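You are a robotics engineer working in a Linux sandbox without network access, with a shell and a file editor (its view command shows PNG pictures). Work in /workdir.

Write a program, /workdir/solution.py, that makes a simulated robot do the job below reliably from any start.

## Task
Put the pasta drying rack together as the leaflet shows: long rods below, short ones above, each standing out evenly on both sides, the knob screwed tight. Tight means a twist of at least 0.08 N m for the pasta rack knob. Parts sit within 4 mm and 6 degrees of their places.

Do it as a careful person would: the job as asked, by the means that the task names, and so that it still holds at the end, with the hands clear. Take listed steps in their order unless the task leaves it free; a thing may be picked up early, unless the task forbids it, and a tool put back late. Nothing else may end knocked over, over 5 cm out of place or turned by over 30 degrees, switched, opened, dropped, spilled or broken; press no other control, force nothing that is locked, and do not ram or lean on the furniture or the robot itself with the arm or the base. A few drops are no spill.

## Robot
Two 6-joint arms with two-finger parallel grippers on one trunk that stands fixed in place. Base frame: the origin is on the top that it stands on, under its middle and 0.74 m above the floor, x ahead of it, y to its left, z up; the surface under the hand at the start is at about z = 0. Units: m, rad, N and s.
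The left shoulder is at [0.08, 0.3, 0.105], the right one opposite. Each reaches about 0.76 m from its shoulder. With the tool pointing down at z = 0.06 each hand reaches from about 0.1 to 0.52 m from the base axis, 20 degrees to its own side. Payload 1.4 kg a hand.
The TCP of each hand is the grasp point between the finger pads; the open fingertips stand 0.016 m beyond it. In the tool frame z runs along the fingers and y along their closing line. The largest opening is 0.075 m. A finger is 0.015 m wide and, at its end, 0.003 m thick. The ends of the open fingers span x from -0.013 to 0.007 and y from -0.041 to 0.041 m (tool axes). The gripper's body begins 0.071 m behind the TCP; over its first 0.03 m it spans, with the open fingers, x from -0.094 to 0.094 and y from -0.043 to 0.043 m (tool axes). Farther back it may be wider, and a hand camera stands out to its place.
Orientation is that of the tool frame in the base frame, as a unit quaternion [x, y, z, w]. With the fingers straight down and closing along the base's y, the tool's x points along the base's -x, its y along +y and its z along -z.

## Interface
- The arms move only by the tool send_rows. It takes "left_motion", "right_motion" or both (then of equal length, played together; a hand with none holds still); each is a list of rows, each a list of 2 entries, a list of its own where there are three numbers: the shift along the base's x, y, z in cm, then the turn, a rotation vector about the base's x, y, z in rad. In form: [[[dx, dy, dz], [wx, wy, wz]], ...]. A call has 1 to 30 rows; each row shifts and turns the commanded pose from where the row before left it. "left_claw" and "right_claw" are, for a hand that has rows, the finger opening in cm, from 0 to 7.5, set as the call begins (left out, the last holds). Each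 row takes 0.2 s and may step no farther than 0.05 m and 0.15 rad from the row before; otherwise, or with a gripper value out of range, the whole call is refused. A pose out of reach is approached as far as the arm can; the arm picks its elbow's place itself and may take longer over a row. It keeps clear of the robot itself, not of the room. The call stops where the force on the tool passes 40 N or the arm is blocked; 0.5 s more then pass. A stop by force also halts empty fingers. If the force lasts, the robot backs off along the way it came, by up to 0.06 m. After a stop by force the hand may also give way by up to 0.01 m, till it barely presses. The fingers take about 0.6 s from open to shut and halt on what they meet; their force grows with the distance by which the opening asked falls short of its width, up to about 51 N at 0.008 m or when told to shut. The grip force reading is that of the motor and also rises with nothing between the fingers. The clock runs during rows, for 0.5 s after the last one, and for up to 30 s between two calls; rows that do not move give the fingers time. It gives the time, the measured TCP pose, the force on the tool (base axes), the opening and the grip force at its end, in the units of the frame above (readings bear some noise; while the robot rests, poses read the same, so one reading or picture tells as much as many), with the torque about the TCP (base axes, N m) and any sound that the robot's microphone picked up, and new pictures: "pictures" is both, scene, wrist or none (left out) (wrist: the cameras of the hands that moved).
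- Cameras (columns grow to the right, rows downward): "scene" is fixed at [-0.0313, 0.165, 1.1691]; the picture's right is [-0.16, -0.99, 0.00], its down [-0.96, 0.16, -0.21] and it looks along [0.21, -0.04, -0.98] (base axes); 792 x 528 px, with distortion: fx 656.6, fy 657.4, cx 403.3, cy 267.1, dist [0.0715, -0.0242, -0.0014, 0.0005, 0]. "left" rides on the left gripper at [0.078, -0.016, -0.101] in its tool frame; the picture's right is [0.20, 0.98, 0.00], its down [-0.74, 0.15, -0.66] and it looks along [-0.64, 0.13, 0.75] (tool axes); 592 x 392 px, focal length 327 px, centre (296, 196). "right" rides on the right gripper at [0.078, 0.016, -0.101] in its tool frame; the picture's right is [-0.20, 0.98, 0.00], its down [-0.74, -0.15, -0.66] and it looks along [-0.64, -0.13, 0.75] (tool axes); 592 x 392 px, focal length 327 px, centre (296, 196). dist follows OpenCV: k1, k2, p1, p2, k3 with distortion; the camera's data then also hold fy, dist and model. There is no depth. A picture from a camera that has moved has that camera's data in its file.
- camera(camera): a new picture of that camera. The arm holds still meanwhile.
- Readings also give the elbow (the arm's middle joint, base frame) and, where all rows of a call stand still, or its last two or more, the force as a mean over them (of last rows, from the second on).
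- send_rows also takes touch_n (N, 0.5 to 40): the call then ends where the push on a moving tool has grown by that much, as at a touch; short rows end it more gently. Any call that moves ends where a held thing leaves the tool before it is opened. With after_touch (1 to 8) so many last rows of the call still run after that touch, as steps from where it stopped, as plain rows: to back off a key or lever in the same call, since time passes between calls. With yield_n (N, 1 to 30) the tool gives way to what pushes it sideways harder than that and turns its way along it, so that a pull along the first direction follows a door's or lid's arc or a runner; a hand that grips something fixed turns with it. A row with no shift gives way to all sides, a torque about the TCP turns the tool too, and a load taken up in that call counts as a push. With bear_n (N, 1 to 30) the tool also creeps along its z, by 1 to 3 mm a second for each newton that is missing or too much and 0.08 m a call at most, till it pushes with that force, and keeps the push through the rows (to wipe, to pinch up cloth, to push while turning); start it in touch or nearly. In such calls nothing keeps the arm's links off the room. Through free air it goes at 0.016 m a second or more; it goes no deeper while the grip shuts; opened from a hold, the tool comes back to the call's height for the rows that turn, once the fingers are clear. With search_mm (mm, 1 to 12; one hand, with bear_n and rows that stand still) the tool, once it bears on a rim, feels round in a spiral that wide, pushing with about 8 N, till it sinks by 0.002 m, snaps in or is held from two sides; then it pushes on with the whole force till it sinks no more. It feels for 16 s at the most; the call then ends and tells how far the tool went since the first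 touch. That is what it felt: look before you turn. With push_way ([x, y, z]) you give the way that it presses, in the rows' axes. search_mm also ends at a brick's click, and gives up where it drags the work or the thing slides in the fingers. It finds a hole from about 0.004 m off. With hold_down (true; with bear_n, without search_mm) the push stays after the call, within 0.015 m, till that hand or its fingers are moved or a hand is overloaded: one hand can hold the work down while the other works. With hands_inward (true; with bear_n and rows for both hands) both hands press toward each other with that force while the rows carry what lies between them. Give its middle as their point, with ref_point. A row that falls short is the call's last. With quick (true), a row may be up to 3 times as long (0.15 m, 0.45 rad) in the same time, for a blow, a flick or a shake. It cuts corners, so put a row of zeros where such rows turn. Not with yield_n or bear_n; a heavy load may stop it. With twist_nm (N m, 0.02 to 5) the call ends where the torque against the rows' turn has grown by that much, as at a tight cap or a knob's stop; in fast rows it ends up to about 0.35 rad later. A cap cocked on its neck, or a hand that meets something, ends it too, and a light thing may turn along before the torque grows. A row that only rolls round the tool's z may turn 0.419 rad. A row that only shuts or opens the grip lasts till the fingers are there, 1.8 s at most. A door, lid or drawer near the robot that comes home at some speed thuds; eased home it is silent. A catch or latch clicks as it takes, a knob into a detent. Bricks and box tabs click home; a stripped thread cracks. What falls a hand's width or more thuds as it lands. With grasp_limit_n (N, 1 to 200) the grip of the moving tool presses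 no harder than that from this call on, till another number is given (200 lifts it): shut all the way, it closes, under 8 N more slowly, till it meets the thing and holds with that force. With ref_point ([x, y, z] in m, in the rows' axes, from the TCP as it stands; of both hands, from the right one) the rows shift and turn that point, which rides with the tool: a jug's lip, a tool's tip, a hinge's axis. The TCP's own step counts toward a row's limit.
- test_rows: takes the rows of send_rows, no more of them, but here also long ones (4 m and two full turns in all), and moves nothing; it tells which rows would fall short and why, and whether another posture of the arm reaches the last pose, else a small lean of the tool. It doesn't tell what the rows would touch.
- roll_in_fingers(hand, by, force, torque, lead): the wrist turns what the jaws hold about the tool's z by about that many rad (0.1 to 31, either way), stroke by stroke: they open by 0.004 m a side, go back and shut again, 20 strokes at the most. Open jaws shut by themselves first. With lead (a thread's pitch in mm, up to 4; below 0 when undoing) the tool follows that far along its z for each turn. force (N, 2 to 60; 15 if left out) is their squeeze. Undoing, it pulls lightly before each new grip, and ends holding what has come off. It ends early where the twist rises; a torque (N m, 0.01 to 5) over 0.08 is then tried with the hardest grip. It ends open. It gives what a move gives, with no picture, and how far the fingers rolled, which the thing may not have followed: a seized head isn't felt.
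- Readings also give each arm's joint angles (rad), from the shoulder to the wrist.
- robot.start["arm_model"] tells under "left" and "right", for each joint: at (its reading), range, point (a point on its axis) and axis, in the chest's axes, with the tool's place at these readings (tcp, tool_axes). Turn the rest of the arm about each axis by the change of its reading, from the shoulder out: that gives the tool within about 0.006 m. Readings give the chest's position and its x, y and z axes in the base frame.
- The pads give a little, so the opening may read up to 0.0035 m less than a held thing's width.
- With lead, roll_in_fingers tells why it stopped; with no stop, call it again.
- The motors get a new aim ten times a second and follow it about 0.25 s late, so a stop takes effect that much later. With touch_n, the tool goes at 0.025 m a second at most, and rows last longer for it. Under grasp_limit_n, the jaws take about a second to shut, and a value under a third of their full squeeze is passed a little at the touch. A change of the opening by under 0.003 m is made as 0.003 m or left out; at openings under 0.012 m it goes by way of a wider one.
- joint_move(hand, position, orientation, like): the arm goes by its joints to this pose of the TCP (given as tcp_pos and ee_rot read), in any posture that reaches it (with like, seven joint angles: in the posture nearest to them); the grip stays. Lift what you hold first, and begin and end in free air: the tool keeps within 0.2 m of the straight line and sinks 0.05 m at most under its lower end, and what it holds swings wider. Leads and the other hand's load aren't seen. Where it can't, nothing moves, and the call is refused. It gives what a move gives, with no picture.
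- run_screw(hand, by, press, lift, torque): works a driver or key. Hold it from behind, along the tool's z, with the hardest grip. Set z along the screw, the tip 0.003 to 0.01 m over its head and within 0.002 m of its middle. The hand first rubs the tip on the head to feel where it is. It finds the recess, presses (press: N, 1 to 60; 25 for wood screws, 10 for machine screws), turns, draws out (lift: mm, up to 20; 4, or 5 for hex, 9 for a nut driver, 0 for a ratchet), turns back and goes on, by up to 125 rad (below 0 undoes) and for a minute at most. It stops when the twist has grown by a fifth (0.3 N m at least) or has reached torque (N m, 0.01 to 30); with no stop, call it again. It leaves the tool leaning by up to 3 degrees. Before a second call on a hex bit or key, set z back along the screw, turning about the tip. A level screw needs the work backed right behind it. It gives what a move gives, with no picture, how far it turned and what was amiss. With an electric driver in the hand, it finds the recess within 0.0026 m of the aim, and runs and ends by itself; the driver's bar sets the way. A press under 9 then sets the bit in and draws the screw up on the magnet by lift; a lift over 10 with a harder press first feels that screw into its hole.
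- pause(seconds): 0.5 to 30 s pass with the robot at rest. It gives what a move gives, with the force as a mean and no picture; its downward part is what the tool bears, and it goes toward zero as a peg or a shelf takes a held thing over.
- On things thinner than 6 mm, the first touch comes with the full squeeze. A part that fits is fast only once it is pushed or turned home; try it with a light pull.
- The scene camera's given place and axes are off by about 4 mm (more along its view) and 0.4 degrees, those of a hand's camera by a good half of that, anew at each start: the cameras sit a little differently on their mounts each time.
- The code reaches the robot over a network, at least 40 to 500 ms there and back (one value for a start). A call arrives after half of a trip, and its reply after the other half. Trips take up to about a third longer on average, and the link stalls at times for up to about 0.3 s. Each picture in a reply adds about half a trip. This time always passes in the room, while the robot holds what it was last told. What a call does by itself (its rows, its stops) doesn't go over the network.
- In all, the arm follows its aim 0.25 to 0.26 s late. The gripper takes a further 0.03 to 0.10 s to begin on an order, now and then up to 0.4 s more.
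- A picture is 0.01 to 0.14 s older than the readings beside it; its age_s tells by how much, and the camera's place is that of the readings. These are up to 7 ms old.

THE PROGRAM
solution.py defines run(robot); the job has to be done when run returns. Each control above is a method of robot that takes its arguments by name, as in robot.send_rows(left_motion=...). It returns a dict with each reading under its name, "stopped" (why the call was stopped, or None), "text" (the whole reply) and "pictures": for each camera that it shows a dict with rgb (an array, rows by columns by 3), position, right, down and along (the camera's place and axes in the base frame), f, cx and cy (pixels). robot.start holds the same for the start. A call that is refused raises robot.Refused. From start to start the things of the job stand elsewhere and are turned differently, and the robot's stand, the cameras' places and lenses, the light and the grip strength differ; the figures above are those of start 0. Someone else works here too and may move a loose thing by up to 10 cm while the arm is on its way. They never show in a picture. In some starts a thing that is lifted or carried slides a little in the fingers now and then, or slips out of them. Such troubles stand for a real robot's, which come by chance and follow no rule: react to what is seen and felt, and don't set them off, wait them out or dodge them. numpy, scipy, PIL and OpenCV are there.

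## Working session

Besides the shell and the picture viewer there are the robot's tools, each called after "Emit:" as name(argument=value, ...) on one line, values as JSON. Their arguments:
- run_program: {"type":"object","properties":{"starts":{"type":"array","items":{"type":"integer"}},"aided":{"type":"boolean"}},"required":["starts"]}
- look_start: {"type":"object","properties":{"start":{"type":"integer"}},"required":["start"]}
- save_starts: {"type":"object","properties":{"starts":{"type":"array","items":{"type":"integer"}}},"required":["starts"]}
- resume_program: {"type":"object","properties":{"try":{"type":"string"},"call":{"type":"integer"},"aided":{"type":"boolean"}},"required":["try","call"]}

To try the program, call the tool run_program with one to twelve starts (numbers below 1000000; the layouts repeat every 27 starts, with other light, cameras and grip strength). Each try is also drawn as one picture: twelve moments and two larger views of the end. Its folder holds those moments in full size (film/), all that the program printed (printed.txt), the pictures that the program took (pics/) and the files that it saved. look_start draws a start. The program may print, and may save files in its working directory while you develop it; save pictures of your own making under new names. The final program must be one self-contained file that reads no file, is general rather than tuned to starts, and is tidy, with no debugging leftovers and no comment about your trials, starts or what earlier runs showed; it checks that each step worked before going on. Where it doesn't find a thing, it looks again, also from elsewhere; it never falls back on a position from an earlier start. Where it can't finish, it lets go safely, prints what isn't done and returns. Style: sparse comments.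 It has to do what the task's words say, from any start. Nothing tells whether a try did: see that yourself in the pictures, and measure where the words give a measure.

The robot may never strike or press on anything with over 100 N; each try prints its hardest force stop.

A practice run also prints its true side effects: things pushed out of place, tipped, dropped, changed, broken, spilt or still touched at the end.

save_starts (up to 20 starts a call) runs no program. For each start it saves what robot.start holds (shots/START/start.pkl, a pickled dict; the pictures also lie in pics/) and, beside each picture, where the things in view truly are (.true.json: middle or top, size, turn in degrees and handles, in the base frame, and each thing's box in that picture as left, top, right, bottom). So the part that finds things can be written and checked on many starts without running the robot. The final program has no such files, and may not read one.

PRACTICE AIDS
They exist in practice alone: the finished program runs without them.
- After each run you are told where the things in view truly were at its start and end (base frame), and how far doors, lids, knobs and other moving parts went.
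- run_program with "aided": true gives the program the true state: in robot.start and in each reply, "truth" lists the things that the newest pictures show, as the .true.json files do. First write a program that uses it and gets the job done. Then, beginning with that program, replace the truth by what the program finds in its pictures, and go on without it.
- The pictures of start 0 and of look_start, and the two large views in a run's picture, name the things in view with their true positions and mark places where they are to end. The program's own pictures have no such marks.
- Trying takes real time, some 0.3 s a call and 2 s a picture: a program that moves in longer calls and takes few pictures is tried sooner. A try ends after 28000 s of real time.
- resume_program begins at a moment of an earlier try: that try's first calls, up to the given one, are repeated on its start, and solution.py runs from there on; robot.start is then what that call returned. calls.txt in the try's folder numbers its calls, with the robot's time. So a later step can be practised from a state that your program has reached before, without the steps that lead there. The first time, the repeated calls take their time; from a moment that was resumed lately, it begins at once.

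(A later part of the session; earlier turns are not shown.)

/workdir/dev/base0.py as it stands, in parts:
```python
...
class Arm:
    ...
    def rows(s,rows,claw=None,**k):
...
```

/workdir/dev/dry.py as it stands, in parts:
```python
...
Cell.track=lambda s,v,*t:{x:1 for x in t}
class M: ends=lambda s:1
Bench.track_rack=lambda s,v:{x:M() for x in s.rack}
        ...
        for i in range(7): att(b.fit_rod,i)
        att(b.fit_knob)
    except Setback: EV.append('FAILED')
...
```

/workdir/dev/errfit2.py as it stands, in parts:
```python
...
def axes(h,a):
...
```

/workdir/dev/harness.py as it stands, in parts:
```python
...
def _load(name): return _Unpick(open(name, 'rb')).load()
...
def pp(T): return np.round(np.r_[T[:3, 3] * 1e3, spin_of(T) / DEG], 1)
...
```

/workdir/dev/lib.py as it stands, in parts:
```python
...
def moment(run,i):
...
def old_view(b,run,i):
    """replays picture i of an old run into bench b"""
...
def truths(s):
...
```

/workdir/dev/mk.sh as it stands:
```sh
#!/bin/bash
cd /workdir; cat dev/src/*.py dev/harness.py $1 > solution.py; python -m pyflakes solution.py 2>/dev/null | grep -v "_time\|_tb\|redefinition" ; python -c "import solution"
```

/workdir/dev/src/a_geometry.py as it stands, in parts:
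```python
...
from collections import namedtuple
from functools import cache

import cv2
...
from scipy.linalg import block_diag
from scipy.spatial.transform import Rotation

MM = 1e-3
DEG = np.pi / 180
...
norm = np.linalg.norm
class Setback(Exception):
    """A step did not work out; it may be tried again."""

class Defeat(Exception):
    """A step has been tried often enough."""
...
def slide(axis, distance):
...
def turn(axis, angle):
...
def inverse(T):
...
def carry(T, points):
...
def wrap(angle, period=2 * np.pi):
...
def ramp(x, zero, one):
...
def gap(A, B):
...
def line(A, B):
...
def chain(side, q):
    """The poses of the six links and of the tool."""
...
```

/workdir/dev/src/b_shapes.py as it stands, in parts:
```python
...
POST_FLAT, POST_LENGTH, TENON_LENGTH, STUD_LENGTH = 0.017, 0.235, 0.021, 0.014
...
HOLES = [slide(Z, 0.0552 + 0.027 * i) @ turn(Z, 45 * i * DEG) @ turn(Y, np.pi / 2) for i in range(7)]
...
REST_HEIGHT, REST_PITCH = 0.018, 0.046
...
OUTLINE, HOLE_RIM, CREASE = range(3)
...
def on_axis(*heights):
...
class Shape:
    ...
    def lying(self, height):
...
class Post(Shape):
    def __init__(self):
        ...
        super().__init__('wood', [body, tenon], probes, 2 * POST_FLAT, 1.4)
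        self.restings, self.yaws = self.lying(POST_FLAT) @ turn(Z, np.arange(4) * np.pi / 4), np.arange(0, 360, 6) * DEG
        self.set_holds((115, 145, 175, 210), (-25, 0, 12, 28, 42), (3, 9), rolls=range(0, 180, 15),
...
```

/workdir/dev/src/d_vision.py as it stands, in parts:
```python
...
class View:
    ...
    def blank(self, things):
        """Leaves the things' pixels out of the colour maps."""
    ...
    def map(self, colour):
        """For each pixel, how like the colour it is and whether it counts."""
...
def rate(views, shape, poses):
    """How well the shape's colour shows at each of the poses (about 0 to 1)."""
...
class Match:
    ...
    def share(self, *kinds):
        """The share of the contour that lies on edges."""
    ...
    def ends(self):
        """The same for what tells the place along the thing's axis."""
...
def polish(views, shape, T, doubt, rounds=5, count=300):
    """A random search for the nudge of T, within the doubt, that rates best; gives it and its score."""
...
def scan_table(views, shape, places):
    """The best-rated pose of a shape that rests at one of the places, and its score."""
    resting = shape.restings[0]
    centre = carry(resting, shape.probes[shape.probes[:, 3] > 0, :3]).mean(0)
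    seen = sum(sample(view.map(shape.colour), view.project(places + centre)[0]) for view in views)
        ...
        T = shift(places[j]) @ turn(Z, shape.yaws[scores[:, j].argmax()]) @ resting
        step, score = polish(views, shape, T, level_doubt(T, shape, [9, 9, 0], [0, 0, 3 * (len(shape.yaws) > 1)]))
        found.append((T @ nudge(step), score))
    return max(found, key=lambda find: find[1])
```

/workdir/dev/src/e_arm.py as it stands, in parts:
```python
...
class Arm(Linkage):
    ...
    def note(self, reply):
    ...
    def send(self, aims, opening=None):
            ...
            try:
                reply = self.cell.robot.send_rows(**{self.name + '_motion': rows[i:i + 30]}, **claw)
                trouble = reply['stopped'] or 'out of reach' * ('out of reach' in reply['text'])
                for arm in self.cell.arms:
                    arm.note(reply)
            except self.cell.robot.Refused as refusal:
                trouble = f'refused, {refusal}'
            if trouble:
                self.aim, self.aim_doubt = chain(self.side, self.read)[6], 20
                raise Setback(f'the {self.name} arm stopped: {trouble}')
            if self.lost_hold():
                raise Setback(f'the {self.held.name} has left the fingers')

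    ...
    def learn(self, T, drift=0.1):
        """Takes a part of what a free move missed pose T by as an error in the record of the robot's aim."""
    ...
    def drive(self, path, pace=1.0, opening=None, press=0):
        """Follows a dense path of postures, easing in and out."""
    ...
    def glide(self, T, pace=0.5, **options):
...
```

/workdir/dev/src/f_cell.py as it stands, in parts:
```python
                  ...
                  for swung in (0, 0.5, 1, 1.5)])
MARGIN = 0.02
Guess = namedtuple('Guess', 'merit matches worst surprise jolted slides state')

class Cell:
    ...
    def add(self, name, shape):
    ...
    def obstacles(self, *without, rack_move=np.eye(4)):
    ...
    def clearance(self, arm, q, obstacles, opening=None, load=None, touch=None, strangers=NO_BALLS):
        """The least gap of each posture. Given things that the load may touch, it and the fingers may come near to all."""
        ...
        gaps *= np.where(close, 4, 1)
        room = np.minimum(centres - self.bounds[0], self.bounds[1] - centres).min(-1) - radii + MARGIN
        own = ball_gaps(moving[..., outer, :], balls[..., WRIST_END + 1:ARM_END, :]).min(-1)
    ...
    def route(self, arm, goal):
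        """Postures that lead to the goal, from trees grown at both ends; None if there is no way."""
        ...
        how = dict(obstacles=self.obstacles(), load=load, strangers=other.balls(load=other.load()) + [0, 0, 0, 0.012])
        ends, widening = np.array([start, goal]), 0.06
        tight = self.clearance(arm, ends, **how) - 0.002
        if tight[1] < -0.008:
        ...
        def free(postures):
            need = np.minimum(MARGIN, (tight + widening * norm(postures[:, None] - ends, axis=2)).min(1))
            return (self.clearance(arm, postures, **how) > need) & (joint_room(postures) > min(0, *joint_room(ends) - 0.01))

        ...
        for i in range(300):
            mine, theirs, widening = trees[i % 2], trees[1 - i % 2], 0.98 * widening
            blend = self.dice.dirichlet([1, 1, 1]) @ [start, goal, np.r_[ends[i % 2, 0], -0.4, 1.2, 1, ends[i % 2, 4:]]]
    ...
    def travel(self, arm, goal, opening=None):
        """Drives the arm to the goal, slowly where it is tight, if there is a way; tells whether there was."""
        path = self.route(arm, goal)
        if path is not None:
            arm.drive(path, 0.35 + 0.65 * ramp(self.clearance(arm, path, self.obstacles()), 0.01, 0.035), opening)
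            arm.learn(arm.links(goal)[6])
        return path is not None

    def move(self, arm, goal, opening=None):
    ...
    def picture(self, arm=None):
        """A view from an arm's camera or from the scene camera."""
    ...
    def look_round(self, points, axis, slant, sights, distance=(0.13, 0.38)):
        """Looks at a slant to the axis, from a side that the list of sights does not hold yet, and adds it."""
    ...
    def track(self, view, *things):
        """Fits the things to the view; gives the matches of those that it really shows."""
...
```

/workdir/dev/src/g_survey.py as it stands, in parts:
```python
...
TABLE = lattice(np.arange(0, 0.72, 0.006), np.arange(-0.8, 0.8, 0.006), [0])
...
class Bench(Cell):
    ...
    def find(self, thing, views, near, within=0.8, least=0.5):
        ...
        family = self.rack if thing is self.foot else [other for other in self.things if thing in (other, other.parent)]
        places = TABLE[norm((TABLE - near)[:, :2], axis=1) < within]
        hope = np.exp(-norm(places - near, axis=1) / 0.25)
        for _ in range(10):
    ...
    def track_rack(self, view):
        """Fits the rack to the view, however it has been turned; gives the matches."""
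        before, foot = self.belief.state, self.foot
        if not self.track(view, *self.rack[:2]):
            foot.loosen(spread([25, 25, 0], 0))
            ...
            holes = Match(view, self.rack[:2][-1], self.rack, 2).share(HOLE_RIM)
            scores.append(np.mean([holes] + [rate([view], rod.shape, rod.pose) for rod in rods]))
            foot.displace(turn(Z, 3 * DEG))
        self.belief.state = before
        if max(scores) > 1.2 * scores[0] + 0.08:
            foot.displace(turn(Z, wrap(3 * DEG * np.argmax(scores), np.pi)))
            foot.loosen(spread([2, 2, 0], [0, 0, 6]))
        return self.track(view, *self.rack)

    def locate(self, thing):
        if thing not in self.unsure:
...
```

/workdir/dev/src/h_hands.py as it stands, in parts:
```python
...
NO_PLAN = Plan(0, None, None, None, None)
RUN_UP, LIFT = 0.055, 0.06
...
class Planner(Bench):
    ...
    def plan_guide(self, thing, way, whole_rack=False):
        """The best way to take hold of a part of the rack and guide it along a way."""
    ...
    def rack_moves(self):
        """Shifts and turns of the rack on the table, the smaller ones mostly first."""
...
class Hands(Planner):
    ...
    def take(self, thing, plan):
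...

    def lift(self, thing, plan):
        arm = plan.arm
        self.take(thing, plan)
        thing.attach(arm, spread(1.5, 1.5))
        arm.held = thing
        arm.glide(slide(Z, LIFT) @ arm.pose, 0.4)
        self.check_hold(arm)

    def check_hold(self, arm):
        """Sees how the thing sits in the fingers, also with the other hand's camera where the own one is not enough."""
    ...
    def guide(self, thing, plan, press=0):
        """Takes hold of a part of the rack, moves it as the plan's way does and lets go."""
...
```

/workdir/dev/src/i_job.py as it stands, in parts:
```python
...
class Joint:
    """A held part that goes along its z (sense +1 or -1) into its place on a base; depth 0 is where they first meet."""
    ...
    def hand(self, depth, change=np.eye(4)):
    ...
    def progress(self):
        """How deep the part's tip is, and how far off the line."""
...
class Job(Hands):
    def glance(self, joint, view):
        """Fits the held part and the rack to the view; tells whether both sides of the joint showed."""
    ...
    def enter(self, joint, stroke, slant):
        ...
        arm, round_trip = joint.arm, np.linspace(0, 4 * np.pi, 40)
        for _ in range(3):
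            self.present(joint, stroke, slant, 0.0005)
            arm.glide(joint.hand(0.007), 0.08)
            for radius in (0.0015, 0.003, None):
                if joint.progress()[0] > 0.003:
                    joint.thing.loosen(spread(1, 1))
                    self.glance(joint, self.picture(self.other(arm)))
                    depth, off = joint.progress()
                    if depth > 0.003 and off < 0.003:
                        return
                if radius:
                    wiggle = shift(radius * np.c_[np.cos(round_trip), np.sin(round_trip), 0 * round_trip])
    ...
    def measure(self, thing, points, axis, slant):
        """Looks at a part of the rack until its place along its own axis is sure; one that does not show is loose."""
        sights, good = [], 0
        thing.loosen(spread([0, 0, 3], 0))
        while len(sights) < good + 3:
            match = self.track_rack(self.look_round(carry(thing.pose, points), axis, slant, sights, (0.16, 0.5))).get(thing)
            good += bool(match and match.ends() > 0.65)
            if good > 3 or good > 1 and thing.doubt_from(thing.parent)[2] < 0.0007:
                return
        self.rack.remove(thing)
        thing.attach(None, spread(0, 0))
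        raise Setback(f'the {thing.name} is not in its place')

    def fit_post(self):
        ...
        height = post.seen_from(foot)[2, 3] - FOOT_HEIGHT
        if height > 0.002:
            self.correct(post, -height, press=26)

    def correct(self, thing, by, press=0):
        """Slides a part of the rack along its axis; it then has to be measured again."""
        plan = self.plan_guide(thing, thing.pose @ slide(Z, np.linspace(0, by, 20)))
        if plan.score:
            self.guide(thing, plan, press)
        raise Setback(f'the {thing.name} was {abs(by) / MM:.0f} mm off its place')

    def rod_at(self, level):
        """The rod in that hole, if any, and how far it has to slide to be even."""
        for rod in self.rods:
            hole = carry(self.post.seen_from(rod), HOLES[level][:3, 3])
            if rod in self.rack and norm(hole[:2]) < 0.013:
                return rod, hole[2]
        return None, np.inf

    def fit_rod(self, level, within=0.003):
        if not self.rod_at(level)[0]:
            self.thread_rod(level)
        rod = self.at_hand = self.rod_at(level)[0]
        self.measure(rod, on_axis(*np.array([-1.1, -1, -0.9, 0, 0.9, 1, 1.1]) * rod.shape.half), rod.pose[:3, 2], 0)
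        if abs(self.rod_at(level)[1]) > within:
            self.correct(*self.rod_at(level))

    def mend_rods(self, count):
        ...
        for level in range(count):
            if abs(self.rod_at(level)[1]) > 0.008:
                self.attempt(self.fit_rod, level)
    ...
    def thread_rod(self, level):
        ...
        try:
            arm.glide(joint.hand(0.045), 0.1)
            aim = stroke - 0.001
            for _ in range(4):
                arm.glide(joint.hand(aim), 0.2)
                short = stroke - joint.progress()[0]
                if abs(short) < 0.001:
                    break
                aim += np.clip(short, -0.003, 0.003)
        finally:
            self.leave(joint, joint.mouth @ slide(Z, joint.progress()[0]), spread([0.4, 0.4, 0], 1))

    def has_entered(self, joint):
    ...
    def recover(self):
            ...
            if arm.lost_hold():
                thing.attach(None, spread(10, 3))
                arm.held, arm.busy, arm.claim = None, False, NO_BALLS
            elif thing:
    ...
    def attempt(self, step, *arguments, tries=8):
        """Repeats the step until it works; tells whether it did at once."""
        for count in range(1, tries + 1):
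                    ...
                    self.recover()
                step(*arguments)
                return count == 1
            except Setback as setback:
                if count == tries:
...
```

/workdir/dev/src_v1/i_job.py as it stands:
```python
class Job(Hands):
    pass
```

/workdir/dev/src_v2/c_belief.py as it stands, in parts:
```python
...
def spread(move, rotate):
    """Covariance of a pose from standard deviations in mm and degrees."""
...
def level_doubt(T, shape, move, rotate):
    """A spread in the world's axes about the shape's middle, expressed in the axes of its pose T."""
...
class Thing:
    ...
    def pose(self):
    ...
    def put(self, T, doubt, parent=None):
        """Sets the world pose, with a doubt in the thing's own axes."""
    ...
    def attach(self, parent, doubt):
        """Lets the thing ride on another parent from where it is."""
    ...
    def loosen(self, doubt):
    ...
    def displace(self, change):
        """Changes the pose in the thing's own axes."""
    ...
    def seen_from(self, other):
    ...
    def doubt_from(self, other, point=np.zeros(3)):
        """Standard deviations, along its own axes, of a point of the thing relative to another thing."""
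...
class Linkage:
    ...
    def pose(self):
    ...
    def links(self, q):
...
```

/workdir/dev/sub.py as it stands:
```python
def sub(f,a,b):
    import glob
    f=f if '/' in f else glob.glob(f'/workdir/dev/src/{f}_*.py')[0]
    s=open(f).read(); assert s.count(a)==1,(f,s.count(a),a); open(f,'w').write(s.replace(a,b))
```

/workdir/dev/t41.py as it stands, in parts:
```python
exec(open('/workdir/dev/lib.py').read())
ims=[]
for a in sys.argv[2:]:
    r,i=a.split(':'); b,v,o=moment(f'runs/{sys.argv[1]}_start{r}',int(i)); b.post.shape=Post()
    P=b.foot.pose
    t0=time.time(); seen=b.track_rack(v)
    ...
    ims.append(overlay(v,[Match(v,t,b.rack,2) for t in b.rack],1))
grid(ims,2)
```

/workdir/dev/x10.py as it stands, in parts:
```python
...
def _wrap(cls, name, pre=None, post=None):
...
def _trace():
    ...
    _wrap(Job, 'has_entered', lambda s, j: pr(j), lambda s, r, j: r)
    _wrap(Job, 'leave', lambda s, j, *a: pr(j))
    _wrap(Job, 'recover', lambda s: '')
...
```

View /workdir/dev/v.png

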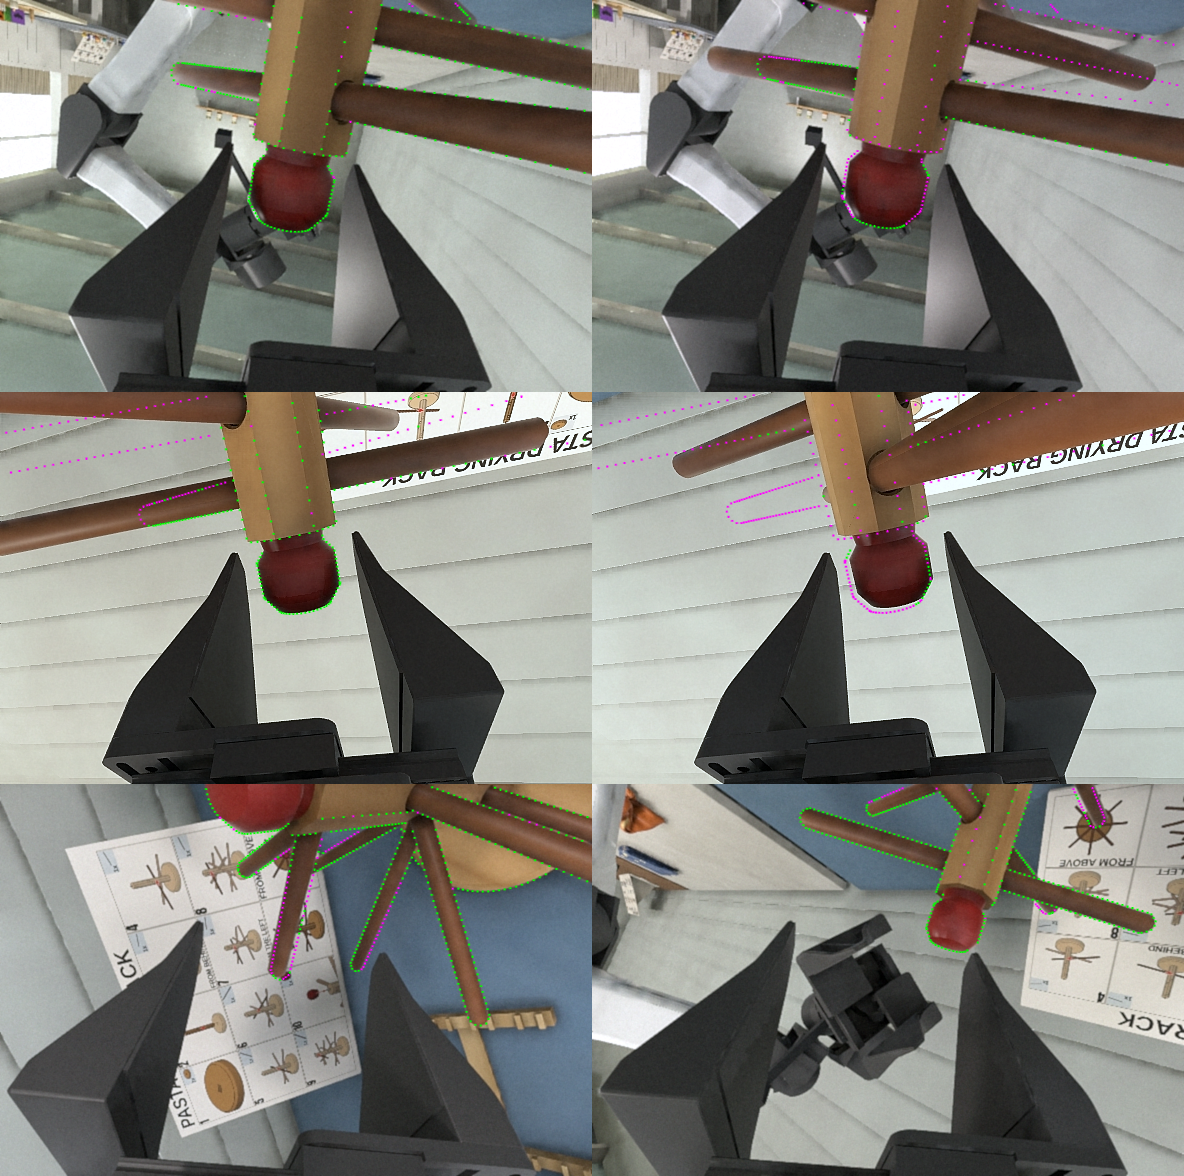

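```bash
cd /workdir && rm -rf dev/src_v3 && cp -r dev/src dev/src_v3 && python - <<'E'
import sys; sys.path.insert(0,'dev')
from sub import sub
# rack tracking
sub('g','''        before, foot = self.belief.state, self.foot
        if not self.track(view, *self.rack[:2]):''','''        for thing in self.rack[1:]:
            thing.loosen(spread([0.1, 0.1, 0.3], 0.5) if thing in self.rods else spread([0.05, 0.05, 0], 0.15))  # play
        before, foot = self.belief.state, self.foot
        if not self.track(view, *self.rack[:2]):''')
sub('g','''            scores.append(np.mean([holes] + [rate([view], rod.shape, rod.pose) for rod in rods]))
            foot.displace(turn(Z, 3 * DEG))
        self.belief.state = before
        if max(scores) > 1.2 * scores[0] + 0.08:
            foot.displace(turn(Z, wrap(3 * DEG * np.argmax(scores), np.pi)))
            foot.loosen(spread([2, 2, 0], [0, 0, 6]))
        return self.track(view, *self.rack)
''','''            scores.append(holes + sum(rate([view], rod.shape, rod.pose) for rod in rods))
            foot.displace(turn(Z, 3 * DEG))

        def attempt(steps):
            self.belief.state = before
            if steps:
                foot.displace(turn(Z, wrap(3 * DEG * steps, np.pi)))
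                foot.loosen(spread([3, 3, 0], [0, 0, 6]))
            seen = self.track(view, *self.rack)
            return sum(match.share() + match.share(HOLE_RIM) + match.ends() / 2 for match in seen.values()), seen, self.belief.state

        guesses = {0, np.argmax(scores) * (max(scores) > 1.1 * scores[0] + 0.05)}
        _, matches, self.belief.state = max(map(attempt, guesses), key=lambda guess: guess[0])
        view.pose = view.camera.pose
        return matches
''')
# measure
sub('i','''        """Looks at a part of the rack until its place along its own axis is sure; one that does not show is loose."""
        sights, good = [], 0
        thing.loosen(spread([0, 0, 3], 0))
        while len(sights) < good + 3:
            match = self.track_rack(self.look_round(carry(thing.pose, points), axis, slant, sights, (0.16, 0.5))).get(thing)
            good += bool(match and match.ends() > 0.65)
            if good > 3 or good > 1 and thing.doubt_from(thing.parent)[2] < 0.0007:
                return
        self.rack.remove(thing)
        thing.attach(None, spread(0, 0))
        raise Setback(f'the {thing.name} is not in its place')
''','''        """Looks at a part of the rack until its place along its own axis is sure. If the rack shows without it, it is loose."""
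        sights, good, missing = [], 0, 0
        thing.loosen(spread([0, 0, 3], 0.5))
        while len(sights) < good + 4:
            view = self.look_round(carry(thing.pose, points), axis, slant, sights, (0.16, 0.5))
            seen = self.track_rack(view)
            good += thing in seen and seen[thing].ends() > 0.65
            missing += thing.parent in seen and thing not in seen and rate([view], thing.shape, thing.pose) < 0.2
            if good > 3 or good > 1 and thing.doubt_from(thing.parent)[2] < 0.0007:
                return
        if missing > 2 and not good:
            self.rack.remove(thing)
            self.lose(thing)
        raise Setback(f'the {thing.name} does not show in its place')
''')
sub('i','''                thing.attach(None, spread(10, 3))
                arm.held''','''                self.lose(thing)
                arm.held''')
sub('g','''    def locate(self, thing):''','''    def lose(self, thing):
        """Takes it that the thing has fallen, most likely straight down."""
        thing.put(slide(Z, REST_HEIGHT - carry(thing.pose, thing.shape.middle)[2]) @ thing.pose, spread(10, 3))
        self.unsure.add(thing)

    def locate(self, thing):''')
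# search
sub('g','''        places = TABLE[norm((TABLE - near)[:, :2], axis=1) < within]
''','''        if shape.colour != 'wood':
            family += self.rests
        places = TABLE[norm((TABLE - near)[:, :2], axis=1) < within]
''')
sub('d','''    """The best-rated pose of a shape that rests at one of the places, and its score."""
    resting = shape.restings[0]
''','''    """The best-rated pose of a shape that rests at one of the places, and its score. A rod may lie on something."""
    propped = isinstance(shape, Rod)
    resting = slide(Z, 0.008 * propped) @ shape.restings[0]
''')
sub('d','''        step, score = polish(views, shape, T, level_doubt(T, shape, [9, 9, 0], [0, 0, 3 * (len(shape.yaws) > 1)]))
''','''        doubt = level_doubt(T, shape, [9, 9, 10 * propped], 3 * np.array([propped, propped, len(shape.yaws) > 1]))
        step, score = polish(views, shape, T, doubt, 5 + 5 * propped)
''')
# stud
sub('b','''        self.restings, self.yaws = self.lying(POST_FLAT)''','''        self.drums.append((0.003, POST_LENGTH, POST_LENGTH + STUD_LENGTH))
        self.restings, self.yaws = self.lying(POST_FLAT)''')
# route
sub('f','''        ends, widening = np.array([start, goal]), 0.06
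''','''        ends, caution = np.array([start, goal]), 1
''')
sub('f','''            need = np.minimum(MARGIN, (tight + widening * norm(postures[:, None] - ends, axis=2)).min(1))
''','''            need = np.minimum(0.018 + 0.017 * caution ** 2, (tight + 0.06 * caution * norm(postures[:, None] - ends, axis=2)).min(1))
''')
sub('f','''            mine, theirs, widening = trees[i % 2], trees[1 - i % 2], 0.98 * widening''','''            mine, theirs, caution = trees[i % 2], trees[1 - i % 2], 0.98 * caution''')
sub('f','''MARGIN = 0.02
''','')
sub('f','''.min(-1) - radii + MARGIN''','''.min(-1) - radii + 0.025''')
sub('f','''        path = self.route(arm, goal)
        if path is not None:
            arm.drive(path, 0.35 + 0.65 * ramp(self.clearance(arm, path, self.obstacles()), 0.01, 0.035), opening)
            arm.learn(arm.links(goal)[6])
        return path is not None
''','''        for _ in range(3):
            path = self.route(arm, goal)
            if path is None:
                break
            gaps = minimum_filter1d(self.clearance(arm, path, self.obstacles()), 7)
            with suppress(Shortfall):
                arm.drive(path, 0.3 + 0.7 * ramp(gaps, 0.012, 0.045), opening)
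                arm.learn(arm.links(goal)[6])
                return True
        return False
''')
sub('a','''from functools import cache
''','''from contextlib import suppress
from functools import cache
''')
sub('a','''from scipy.spatial''','''from scipy.ndimage import minimum_filter1d
from scipy.spatial''')
sub('a','''class Defeat(''','''class Shortfall(Setback):
    """The robot kept an arm from going all the way."""


class Defeat(''')
sub('e','''            try:
                reply = self.cell.robot.send_rows(**{self.name + '_motion': rows[i:i + 30]}, **claw)
                trouble = reply['stopped'] or 'out of reach' * ('out of reach' in reply['text'])
                for arm in self.cell.arms:
                    arm.note(reply)
            except self.cell.robot.Refused as refusal:
                trouble = f'refused, {refusal}'
            if trouble:
                self.aim, self.aim_doubt = chain(self.side, self.read)[6], 20
                raise Setback(f'the {self.name} arm stopped: {trouble}')
''','''            try:
                reply = self.cell.robot.send_rows(**{self.name + '_motion': rows[i:i + 30]}, **claw)
                trouble = reply['stopped'] or 'out of reach' * ('out of reach' in reply['text'])
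                for arm in self.cell.arms:
                    arm.note(reply)
            except self.cell.robot.Refused as refusal:
                trouble = f'refused, {refusal}'
            if trouble:
                self.aim, self.aim_doubt = chain(self.side, self.read)[6], 20
                raise (Shortfall if trouble == 'out of reach' else Setback)(f'the {self.name} arm stopped: {trouble}')
''')
E
python dev/t41.py 029 9:174 19:168 19:169 9:209 13:161 13:163 4:167 4:169
```

```text
9:174 2.0 [251.9  54.2  -0.2  -0.1   0.  130.2] [253.5  53.2  -0.2  -0.1   0.  115.6] [([0.256, 0.052, 0.144], 114.0)] p1.00/1.00 s0.86/0.24 s0.86/0.71 k1.00/1.00
19:168 2.3 [376.9  38.3   0.1   0.    0.   29.5] [381.4  39.9   0.    0.    0.  -17.4] [([0.382, 0.041, 0.144], -17.0)] p1.00/1.00 s1.00/1.00 s0.95/0.59 k1.00/1.00
19:169 2.9 [379.8  40.4   0.1   0.    0.   27.7] [384.5  41.1   0.    0.    0.   59.4] [([0.386, 0.041, 0.144], -120.0)] p1.00/1.00 s1.00/1.00 s1.00/0.25 k1.00/1.00
9:209 2.5 [258.2  51.   -0.1  -0.1   0.  141.6] [258.2  51.   -0.1  -0.1   0.  141.6] [([0.26, 0.05, 0.144], -39.0)] f1.00/1.00 p1.00/1.00 l1.00/0.00 l0.82/0.17 l0.67/0.79 l1.00/1.00 s1.00/0.25 s0.85/0.96 s0.94/0.74 k0.97/0.97
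13:161 2.4 [265.1 -12.5  -0.3   0.   -0.1 -13.4] [265.  -12.5  -0.3   0.   -0.1 -13.3] [([0.266, -0.014, 0.144], 168.0)] f1.00/1.00 p0.86/0.86 l0.97/0.83 l0.95/0.76 l0.99/0.83 l0.90/0.17 s0.90/0.00 s0.95/1.00 s0.57/0.64 k0.83/0.83
13:163 3.1 [265.2 -12.4  -0.2   0.   -0.1 -13.4] [265.2 -12.3  -0.2   0.   -0.1 -13.4] [([0.266, -0.014, 0.144], 168.0)] f0.98/0.98 p0.88/0.88 l0.94/0.74 l0.94/0.75 l0.97/1.00 l0.81/0.89 s0.98/1.00 s1.00/0.08 s0.92/0.69 k0.92/0.92
4:167 1.4 [ 197.5   67.2   -0.2   -0.    -0.  -111.1] [ 197.7   67.1   -0.2   -0.    -0.  -111.2] [([0.197, 0.067, 0.144], -112.0)] f0.90/0.90 p0.84/0.84 l0.92/0.83 l0.89/1.00 l0.80/0.00 l1.00/0.58 s0.93/0.89 s0.77/0.52 s1.00/0.83
4:169 1.3 [ 197.3   66.8   -0.2   -0.    -0.  -111.3] [ 197.2   66.9   -0.2   -0.    -0.  -111.2] [([0.197, 0.067, 0.144], -112.0)] f0.80/0.80 p0.92/0.92 l0.93/0.92 l0.93/0.86 l0.96/0.83 l0.96/1.00 s1.00/0.50 s1.00/1.00 s0.91/1.00
```

View /workdir/dev/v.png

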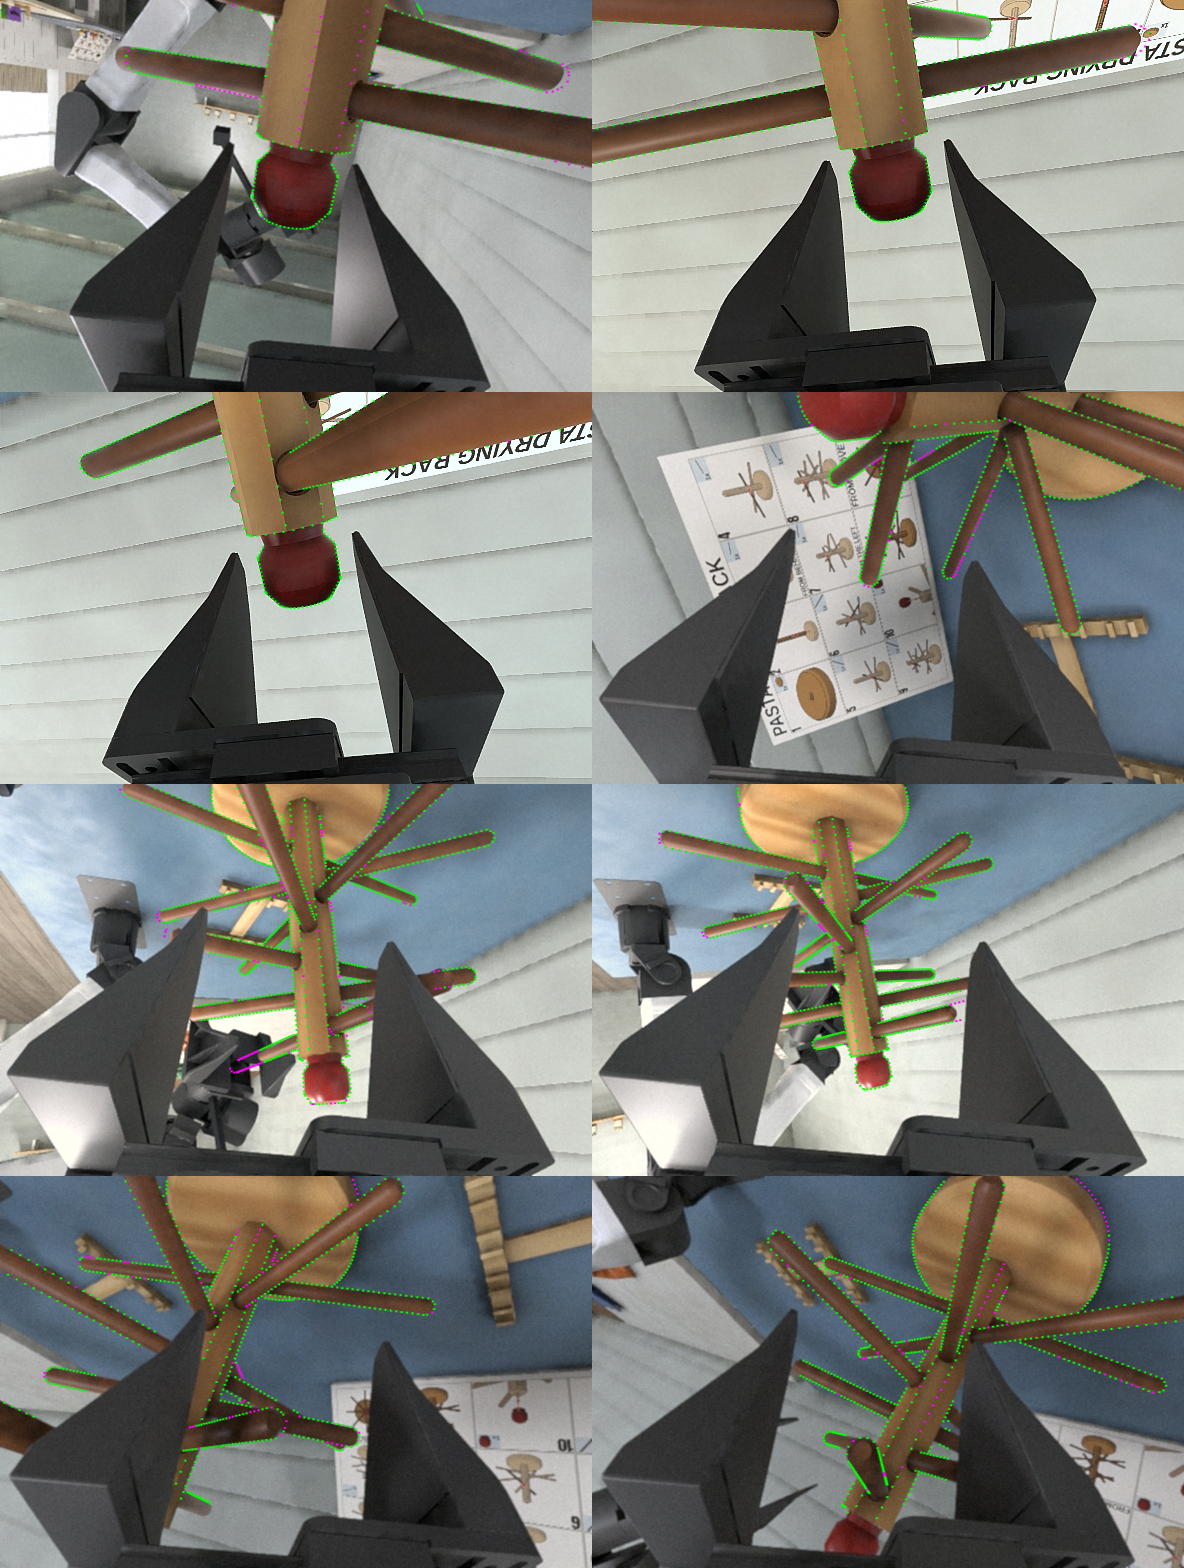

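```bash
cd /workdir && python - <<'E'
import sys; sys.path.insert(0,'dev')
from sub import sub
sub('g','wrap(3 * DEG * steps, np.pi)','3 * DEG * ((steps + 42) % 60 - 42)')
sub('i','''        if height > 0.002:
            self.correct(post, -height, press=26)

    def correct(self, thing, by, press=0):
        """Slides a part of the rack along its axis; it then has to be measured again."""
        plan = self.plan_guide(thing, thing.pose @ slide(Z, np.linspace(0, by, 20)))
        if plan.score:
            self.guide(thing, plan, press)
        raise Setback(f'the {thing.name} was {abs(by) / MM:.0f} mm off its place')
''','''        if height > 0.002:
            self.guide(post, self.plan_slide(post, -height), press=26)
            raise Setback(f'the post stood {height / MM:.0f} mm too high')

    def plan_slide(self, thing, by):
        plan = self.plan_guide(thing, thing.pose @ slide(Z, np.linspace(0, by, 20)))
        if not plan.score:
            self.turn_rack()
            raise Setback(f'no hand could get at the {thing.name}')
        return plan

    def turn_rack(self):
        """Gives the rack some other place and heading."""
        post = self.post
        plans = [self.plan_guide(post, line(post.pose, move @ post.pose), True) for move in self.rack_moves()[:20]]
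        plan = max([NO_PLAN, *plans], key=lambda plan: plan.score and plan.score * (0.2 + gap(plan.way[0], plan.way[-1])[1]))
        if plan.score:
            self.guide(post, plan)
''')
sub('i','''        if not self.rod_at(level)[0]:
            self.thread_rod(level)
        rod = self.at_hand = self.rod_at(level)[0]
        self.measure(rod, on_axis(*np.array([-1.1, -1, -0.9, 0, 0.9, 1, 1.1]) * rod.shape.half), rod.pose[:3, 2], 0)
        if abs(self.rod_at(level)[1]) > within:
            self.correct(*self.rod_at(level))
''','''        """Sees to it that a rod stands out evenly from that hole; tells whether it needed no correction."""
        if not self.rod_at(level)[0]:
            self.thread_rod(level)
        rod = self.at_hand = self.rod_at(level)[0]
        for count in range(4):
            self.measure(rod, on_axis(*np.array([-1.1, -1, -0.9, 0, 0.9, 1, 1.1]) * rod.shape.half), rod.pose[:3, 2], 0)
            off = carry(self.post.seen_from(rod), HOLES[level][:3, 3])[2]
            if abs(off) < min(within + 0.0004 * count, 0.003):
                return not count
            plan = self.plan_slide(rod, off)
            self.grasp(rod, plan)
            self.rack.remove(rod)
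            self.push_rod(Joint(plan.arm, self.post, rod.seen_from(self.post), 1, 0), (inverse(plan.way[0]) @ plan.way[-1])[2, 3])
        raise Setback(f'the {rod.name} does not get even')
''')
sub('i','''        try:
            arm.glide(joint.hand(0.045), 0.1)
            aim = stroke - 0.001
            for _ in range(4):
                arm.glide(joint.hand(aim), 0.2)
                short = stroke - joint.progress()[0]
                if abs(short) < 0.001:
                    break
                aim += np.clip(short, -0.003, 0.003)
        finally:
''','''        self.push_rod(joint, stroke)

    def push_rod(self, joint, depth):
        """Slides the held rod to that depth, aiming beyond it by what friction holds back, and lets go."""
        arm, aim = joint.arm, depth
        try:
            if depth > 0.06:
                arm.glide(joint.hand(0.045), 0.1)
            for _ in range(4):
                arm.glide(joint.hand(aim), 0.2)
                self.foot.loosen(spread([1, 1, 0], [0, 0, 0.5]))
                self.glance(joint, self.picture(arm))
                short = depth - joint.progress()[0]
                if abs(short) < 0.0008:
                    break
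                aim += np.clip(short, -0.003, 0.003)
        finally:
''')
sub('i','''                step(*arguments)
                return count == 1
''','''                return step(*arguments) and count == 1
''')
sub('i','''"""Repeats the step until it works; tells whether it did at once."""''','''"""Repeats the step until it works; gives its answer if it did at once."""''')
sub('h','''    def lift(self, thing, plan):
        arm = plan.arm
        self.take(thing, plan)
        thing.attach(arm, spread(1.5, 1.5))
        arm.held = thing
        arm.glide(slide(Z, LIFT) @ arm.pose, 0.4)
        self.check_hold(arm)
''','''    def grasp(self, thing, plan):
        self.take(thing, plan)
        thing.attach(plan.arm, spread(0.5 if thing in self.rack else 1.5, 1.5))
        plan.arm.held = thing

    def lift(self, thing, plan):
        self.grasp(thing, plan)
        plan.arm.glide(slide(Z, LIFT) @ plan.arm.pose, 0.4)
        self.check_hold(plan.arm)
''')
E
cat > dev/t42.py <<'E'
exec(open('/workdir/dev/lib.py').read())
R='runs/029_start6'
b,v,o=moment(R,88); rod=b.at_hand; print(pp(rod.pose),[(t['centre'],t['yaw']) for t in moment(R,90)[2]['truth'] if 'long dr' in t['name']])
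views=[]
for i in (88,89,90,91,92,93):
    v,o=old_view(b,R,i); views.append(v); v.blank([t for t in b.things if t is not rod and t not in b.rests])
    T,s=scan_table(views,rod.shape,TABLE); print(i,s,T[:3,3],T[:3,2])
E
python dev/t42.py
```

```text
[299.3 365.1  79.  -78.6  62.7  78.8] [([0.212, 0.047, 0.112], -15.0), ([0.213, 0.047, 0.139], 30.0), ([0.291, 0.356, 0.021], -83.0), ([0.214, 0.046, 0.085], 121.0)]
88 0.2069891417366444 [0.3278 0.0559 0.0132] [ 0.638   0.77   -0.0106]
89 0.20812933028664046 [0.328  0.0547 0.0143] [ 0.6474  0.7621 -0.0101]
90 0.9367566491817724 [0.2938 0.3571 0.0167] [-0.1567  0.9876  0.0021]
91 0.93310525097001 [0.294  0.3567 0.0186] [-0.1726  0.9849  0.0115]
92 0.8838078690463653 [0.2913 0.3568 0.0186] [-0.1537  0.9881  0.0033]
93 0.8937797935715416 [0.293  0.3576 0.0218] [-0.1342  0.991  -0.0022]
```

```bash
cd /workdir && python - <<'E'
import sys; sys.path.insert(0,'dev')
from sub import sub
sub('i','''            off = carry(self.post.seen_from(rod), HOLES[level][:3, 3])[2]
            if abs(off) < min(within + 0.0004 * count, 0.003):
                return not count
            plan = self.plan_slide(rod, off)
            self.grasp(rod, plan)
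            self.rack.remove(rod)
            self.push_rod(Joint(plan.arm, self.post, rod.seen_from(self.post), 1, 0), (inverse(plan.way[0]) @ plan.way[-1])[2, 3])
''','''            if abs(self.hole(rod, level)[2]) < min(within + 0.0004 * count, 0.003):
                return not count
            plan = self.plan_slide(rod, self.hole(rod, level)[2])
            self.grasp(rod, plan)
            self.rack.remove(rod)
            self.push_rod(Joint(plan.arm, self.post, rod.seen_from(self.post), 1, 0), self.hole(rod, level)[2])
''')
sub('i','''    def rod_at(self, level):
        """The rod in that hole, if any, and how far it has to slide to be even."""
        for rod in self.rods:
            hole = carry(self.post.seen_from(rod), HOLES[level][:3, 3])
            if rod in self.rack and norm(hole[:2]) < 0.013:
                return rod, hole[2]
        return None, np.inf
''','''    def hole(self, rod, level):
        """The middle of that hole in the rod's axes."""
        return carry(self.post.seen_from(rod), HOLES[level][:3, 3])

    def rod_at(self, level):
        return next((rod for rod in self.rods if rod in self.rack and norm(self.hole(rod, level)[:2]) < 0.013), None)
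''')
sub('i','''        if not self.rod_at(level)[0]:
            self.thread_rod(level)
        rod = self.at_hand = self.rod_at(level)[0]
''','''        if not self.rod_at(level):
            self.thread_rod(level)
        rod = self.at_hand = self.rod_at(level)
''')
sub('i','''            if abs(self.rod_at(level)[1]) > 0.008:''','''            if not self.rod_at(level) or abs(self.hole(self.rod_at(level), level)[2]) > 0.008:''')
s=open('dev/x10.py').read()
s=s.replace("    _wrap(Job, 'leave',","    _wrap(Job, 'push_rod', lambda s, j, d: f'{j.arm.name} {d*1e3:.1f}')\n    _wrap(Job, 'leave',")
open('dev/x10.py','w').write(s)
E
cat dev/moves.py; python dev/moves.py runs/029_start{5,9,11,13,15,17,18,19} | cut -c1-400
```

```text
exec(open('/workdir/dev/lib.py').read())
for run in sys.argv[1:]:
    last={}; out=[]
    for i in range(1,len(glob.glob(f'runs/{run}/dbg/*.pkl'))+1):
        job,cam,o=_load(f'runs/{run}/dbg/{i:03d}.pkl'); th=o.get('truth') or []
        post=[np.array(t['centre']) for t in th if t['name'].endswith('post')]
        for t in th:
            c=np.array(t['centre']); n=t['name'].replace('pasta rack ','')
            if 'drying rod' in n:
                if not post or c[2]<0.07 or norm((c-post[0])[:2])>0.09: continue
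                lv=round((c[2]-0.085)/0.027)
                if lv+3>len(job.rack): continue
                n=f'rod{lv}'; c=(c-post[0])*[1,1,0]
            elif n in('post','knob'): continue
            if n in last and norm(c-last[n][0])>0.0021: out.append(f'{n}@{last[n][1]}-{i} ({len(job.rack)}) {np.round((c-last[n][0])[:2]*1e3).astype(int)}')
            if n not in last or norm(c-last[n][0])>0.0021: last[n]=c,i
            else: last[n]=last[n][0],i
    print(run,'; '.join(out))
runs/029_start5 
runs/029_start9 
runs/029_start11 
runs/029_start13 
runs/029_start15 
runs/029_start17 
runs/029_start18 
runs/029_start19 
```

```bash
cd /workdir && cat > dev/t43.py <<'E'
exec(open('/workdir/dev/lib.py').read())
for run in sys.argv[1:]:
    s=int(run.split('start')[1])%27; th0=truths(s); out={}; held=set()
    for i in range(1,len(glob.glob(f'{run}/dbg/*.pkl'))+1):
        job,cam,o=_load(f'{run}/dbg/{i:03d}.pkl'); th=o.get('truth') or []
        if job.knob in job.rack: break
        for a in job.arms:
            if a.held: held.add(a.held.name)
        if len(job.rack)>1 or any(a.busy for a in job.arms): held.add('foot')
        for t in th:
            n=t['name'].replace('pasta rack ','').replace('drying ',''); c=np.array(t['centre'])
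            if n in held and 'rod' not in n or (c[2]>0.03 and 'leaf' not in n): continue
            d=min([norm((c-u['centre'])[:2]) for u in th0 if u['name']==t['name']] or [0])
            if d>0.012 and n not in out: out[n]=(i,round(d,3))
    print(run,out)
E
python dev/t43.py runs/029_* runs/027_* | sed 's/np.float64//g'
```

```text
runs/029_start10 {}
runs/029_start11 {}
runs/029_start13 {}
runs/029_start15 {}
runs/029_start16 {}
runs/029_start17 {}
runs/029_start18 {}
runs/029_start19 {}
runs/029_start4 {}
runs/029_start5 {'long rod': (41, (0.171))}
runs/029_start6 {'long rod': (85, (0.014)), 'long rod rest': (131, (0.019))}
runs/029_start9 {}
runs/027_start0 {}
runs/027_start1 {}
runs/027_start12 {}
runs/027_start14 {}
runs/027_start18 {}
runs/027_start2 {}
runs/027_start22 {'short rod': (122, (0.565))}
runs/027_start23 {}
runs/027_start26 {'foot': (14, (0.067)), 'short rod': (127, (0.466))}
runs/027_start3 {'long rod': (46, (0.517))}
runs/027_start7 {}
runs/027_start8 {'long rod rest': (170, (0.013))}
```

```bash
cd /workdir && sed -i 's/^class M: ends=lambda s:1/class M: ends=lambda s:1\n_leave=Job.leave\ndef leave(s,j,p,d): _leave(s,j,p@slide(Z,0.005*(isinstance(j.thing.shape,Rod) and s.dice.random()<0.3)),d)\nJob.leave=leave/; s/^        att(b.fit_knob)/        att(b.fit_knob); b.turn_rack(); att(b.even_rods); b.stand_clear()/' dev/dry.py && dev/mk.sh dev/x10.py; (TRIES=3 timeout 550 python dev/dry.py 14 1 2 > /tmp/d1.txt 2>&1 &) ; ROLL=2 TRIES=3 timeout 550 python dev/dry.py 6 22 23; sleep 20; cat /tmp/d1.txt
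```

```text
6 <f 4cm 0> pR69 <p 0cm 25> lL65 lL71 lL80 <p 0cm 50> lL83 sR71 sR83 sR41 kR16 orbit104r | sim 888 pics 157 cpu 75
22 pR66 LAY pR85 lR55 lR60 <p 0cm 25> lL75 lL67 sR57 <p 0cm 50> sR72 sR72 kR16 orbit104r | sim 896 pics 144 cpu 100
23 <f 6cm 0> pR74 LAY pR48 lL60 lR52 <p 0cm 50> lL77 lR55 sR39 <p 0cm 25> sR66 sR72 kR8 orbit90r | sim 975 pics 159 cpu 145
14 <f 6cm 50> pR65 lL59 <p 0cm 75> lL83 lL42 <p 0cm 75> lL70 sR79 <p 0cm 25> sR70 <p 0cm 25> sR79 kR81 LAY kL16 orbit76l | sim 1002 pics 157 cpu 95
1 <f 4cm 25> pR26 LAY pR49 lL27 <p 0cm 50> lL84 <p 0cm 25> lL75 <p 0cm 50> lL77 sR68 sR82 <p 0cm 25> sR80 kR81 LAY kL16 orbit90l | sim 1016 pics 164 cpu 148
2 <f 0cm 25> pR42 lL73 <p 0cm 25> lL65 lL87 lL75 sR78 sR82 sR29 kR67 LAY kL36 orbit104l | sim 923 pics 160 cpu 70
```

```bash
cd /workdir && cat > dev/t44.py <<'E'
exec(open('/workdir/dev/lib.py').read())
for f in sorted(glob.glob('runs/029_*/ck_fit_knob.pkl')+glob.glob('runs/027_*/ck_fit_rod6.pkl')):
    b=_load(f); out=[]
    for k in range(3):
        b.foot.displace(turn(Z,15*DEG))
        out.append(' '.join(f'{b.plan_guide(r,r.pose@slide(Z,np.linspace(0,0.003,20))).score*100:2.0f}' for r in map(b.rod_at,range(7))))
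    print(f[5:16],np.round(b.foot.pose[:2,3],2),' | '.join(out))
E
python dev/t44.py
```

```text
027_start0/ [ 0.26 -0.09] 50 61 49 81 75 80 89 | 61 52 61 81 78 80 90 | 54 43 67 75 76 76 90
027_start1/ [0.23 0.12] 56 70 67 50 76 79 82 | 47 73 67 63 75 84 90 | 22 68 48 76 75 82 82
027_start12 [0.4  0.24] 66 47 70 71 73 77 84 | 67 47 68 81 68 76 92 | 58 47 64 81 75 78 92
027_start14 [0.27 0.15] 61 46 67 73 70 63 83 | 64 46 69 73 54 65 79 | 61 46 64 69 52 75 77
027_start18 [0.34 0.03] 47 55 70 68 74 81 85 | 46 70 73 73 75 81 83 | 47 70 70 74 75 80 86
027_start22 [ 0.4  -0.28] 32 69 68 68 74 81 89 | 44 65 70 68 73 83 85 | 59 63 69 68 75 83 85
027_start23 [ 0.31 -0.28] 52 52 67 63 68 74 70 | 42 52 44 70 68 69 63 | 50 65 25 73 63 69 77
027_start26 [0.42 0.19] 54 68 68 74 75 80 91 | 61 68 71 75 75 82 91 | 50 66 72 73 75 82 85
027_start3/ [0.31 0.25] 60 44 50 68 72 57 78 | 60 30 53 70 65 52 82 | 55 39 64 70 57 67 88
027_start7/ [0.23 0.  ] 50 46 71 69 72 79 80 | 57 54 70 69 69 63 79 | 44 69 50 64 50 71 80
027_start8/ [ 0.34 -0.05] 40 45 70 75 74 80 85 | 26 70 70 77 77 77 89 | 41 70 69 80 76 79 91
029_start10 [0.34 0.1 ] 60 40 64 81 76 75 91 | 69 51 69 75 75 77 89 | 44 43 71 74 73 80 86
029_start11 [0.26 0.1 ] 59 56 69 58 75 77 83 | 68 68 66 58 75 77 86 | 64 72 63 76 75 83 89
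029_start13 [ 0.26 -0.01] 45 70 68 66 66 73 79 | 41 70 69 58 67 73 77 | 44 62 68 52 73 75 82
029_start15 [ 0.39 -0.04] 71 70 68 77 75 83 85 | 66 66 68 74 75 83 80 | 58 66 58 79 80 76 88
029_start16 [0.28 0.06] 42 72 73 66 65 76 80 | 46 70 68 62 75 77 83 | 61 59 66 67 76 77 86
029_start17 [ 0.29 -0.11] 46 35 71 77 74 77 89 | 42 45 71 76 72 74 80 | 42 45 57 76 68 69 80
029_start18 [0.34 0.04] 61 41 70 76 74 81 86 | 64 46 70 75 74 79 82 | 53 57 70 69 73 79 80
029_start19 [0.39 0.04] 59 67 61 76 81 77 90 | 59 56 62 82 78 76 90 | 59 57 67 80 77 76 90
029_start4/ [0.2  0.07] 42 69 57 68 74 81 82 | 45 67 49 75 73 81 87 | 57 69 64 70 73 81 90
029_start5/ [ 0.26 -0.08] 45 44 70 76 57 69 80 | 37 62 50 66 60 71 80 | 43 70 58 60 58 74 77
029_start9/ [0.26 0.05] 63 34 70 71 69 76 80 | 49 44 69 68 66 73 77 | 40 61 59 66 63 76 79
```

```bash
cd /workdir && python - <<'E'
import sys,re; sys.path.insert(0,'dev')
from sub import sub
s=open('dev/src/i_job.py').read()
a=s.index("    def turn_rack"); b=s.index("    def hole(")
s=s[:a]+s[b:]
s=s.replace("            self.turn_rack()\n","").replace("no hand could get at","no hand can get at")
open('dev/src/i_job.py','w').write(s)
E
sed -i 's/ b.turn_rack();//' dev/dry.py; dev/mk.sh dev/x10.py; du -sh runs; df -h . | tail -1
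```

```text
14G	runs
/dev/vda        252G   16G   66G  19% /
```

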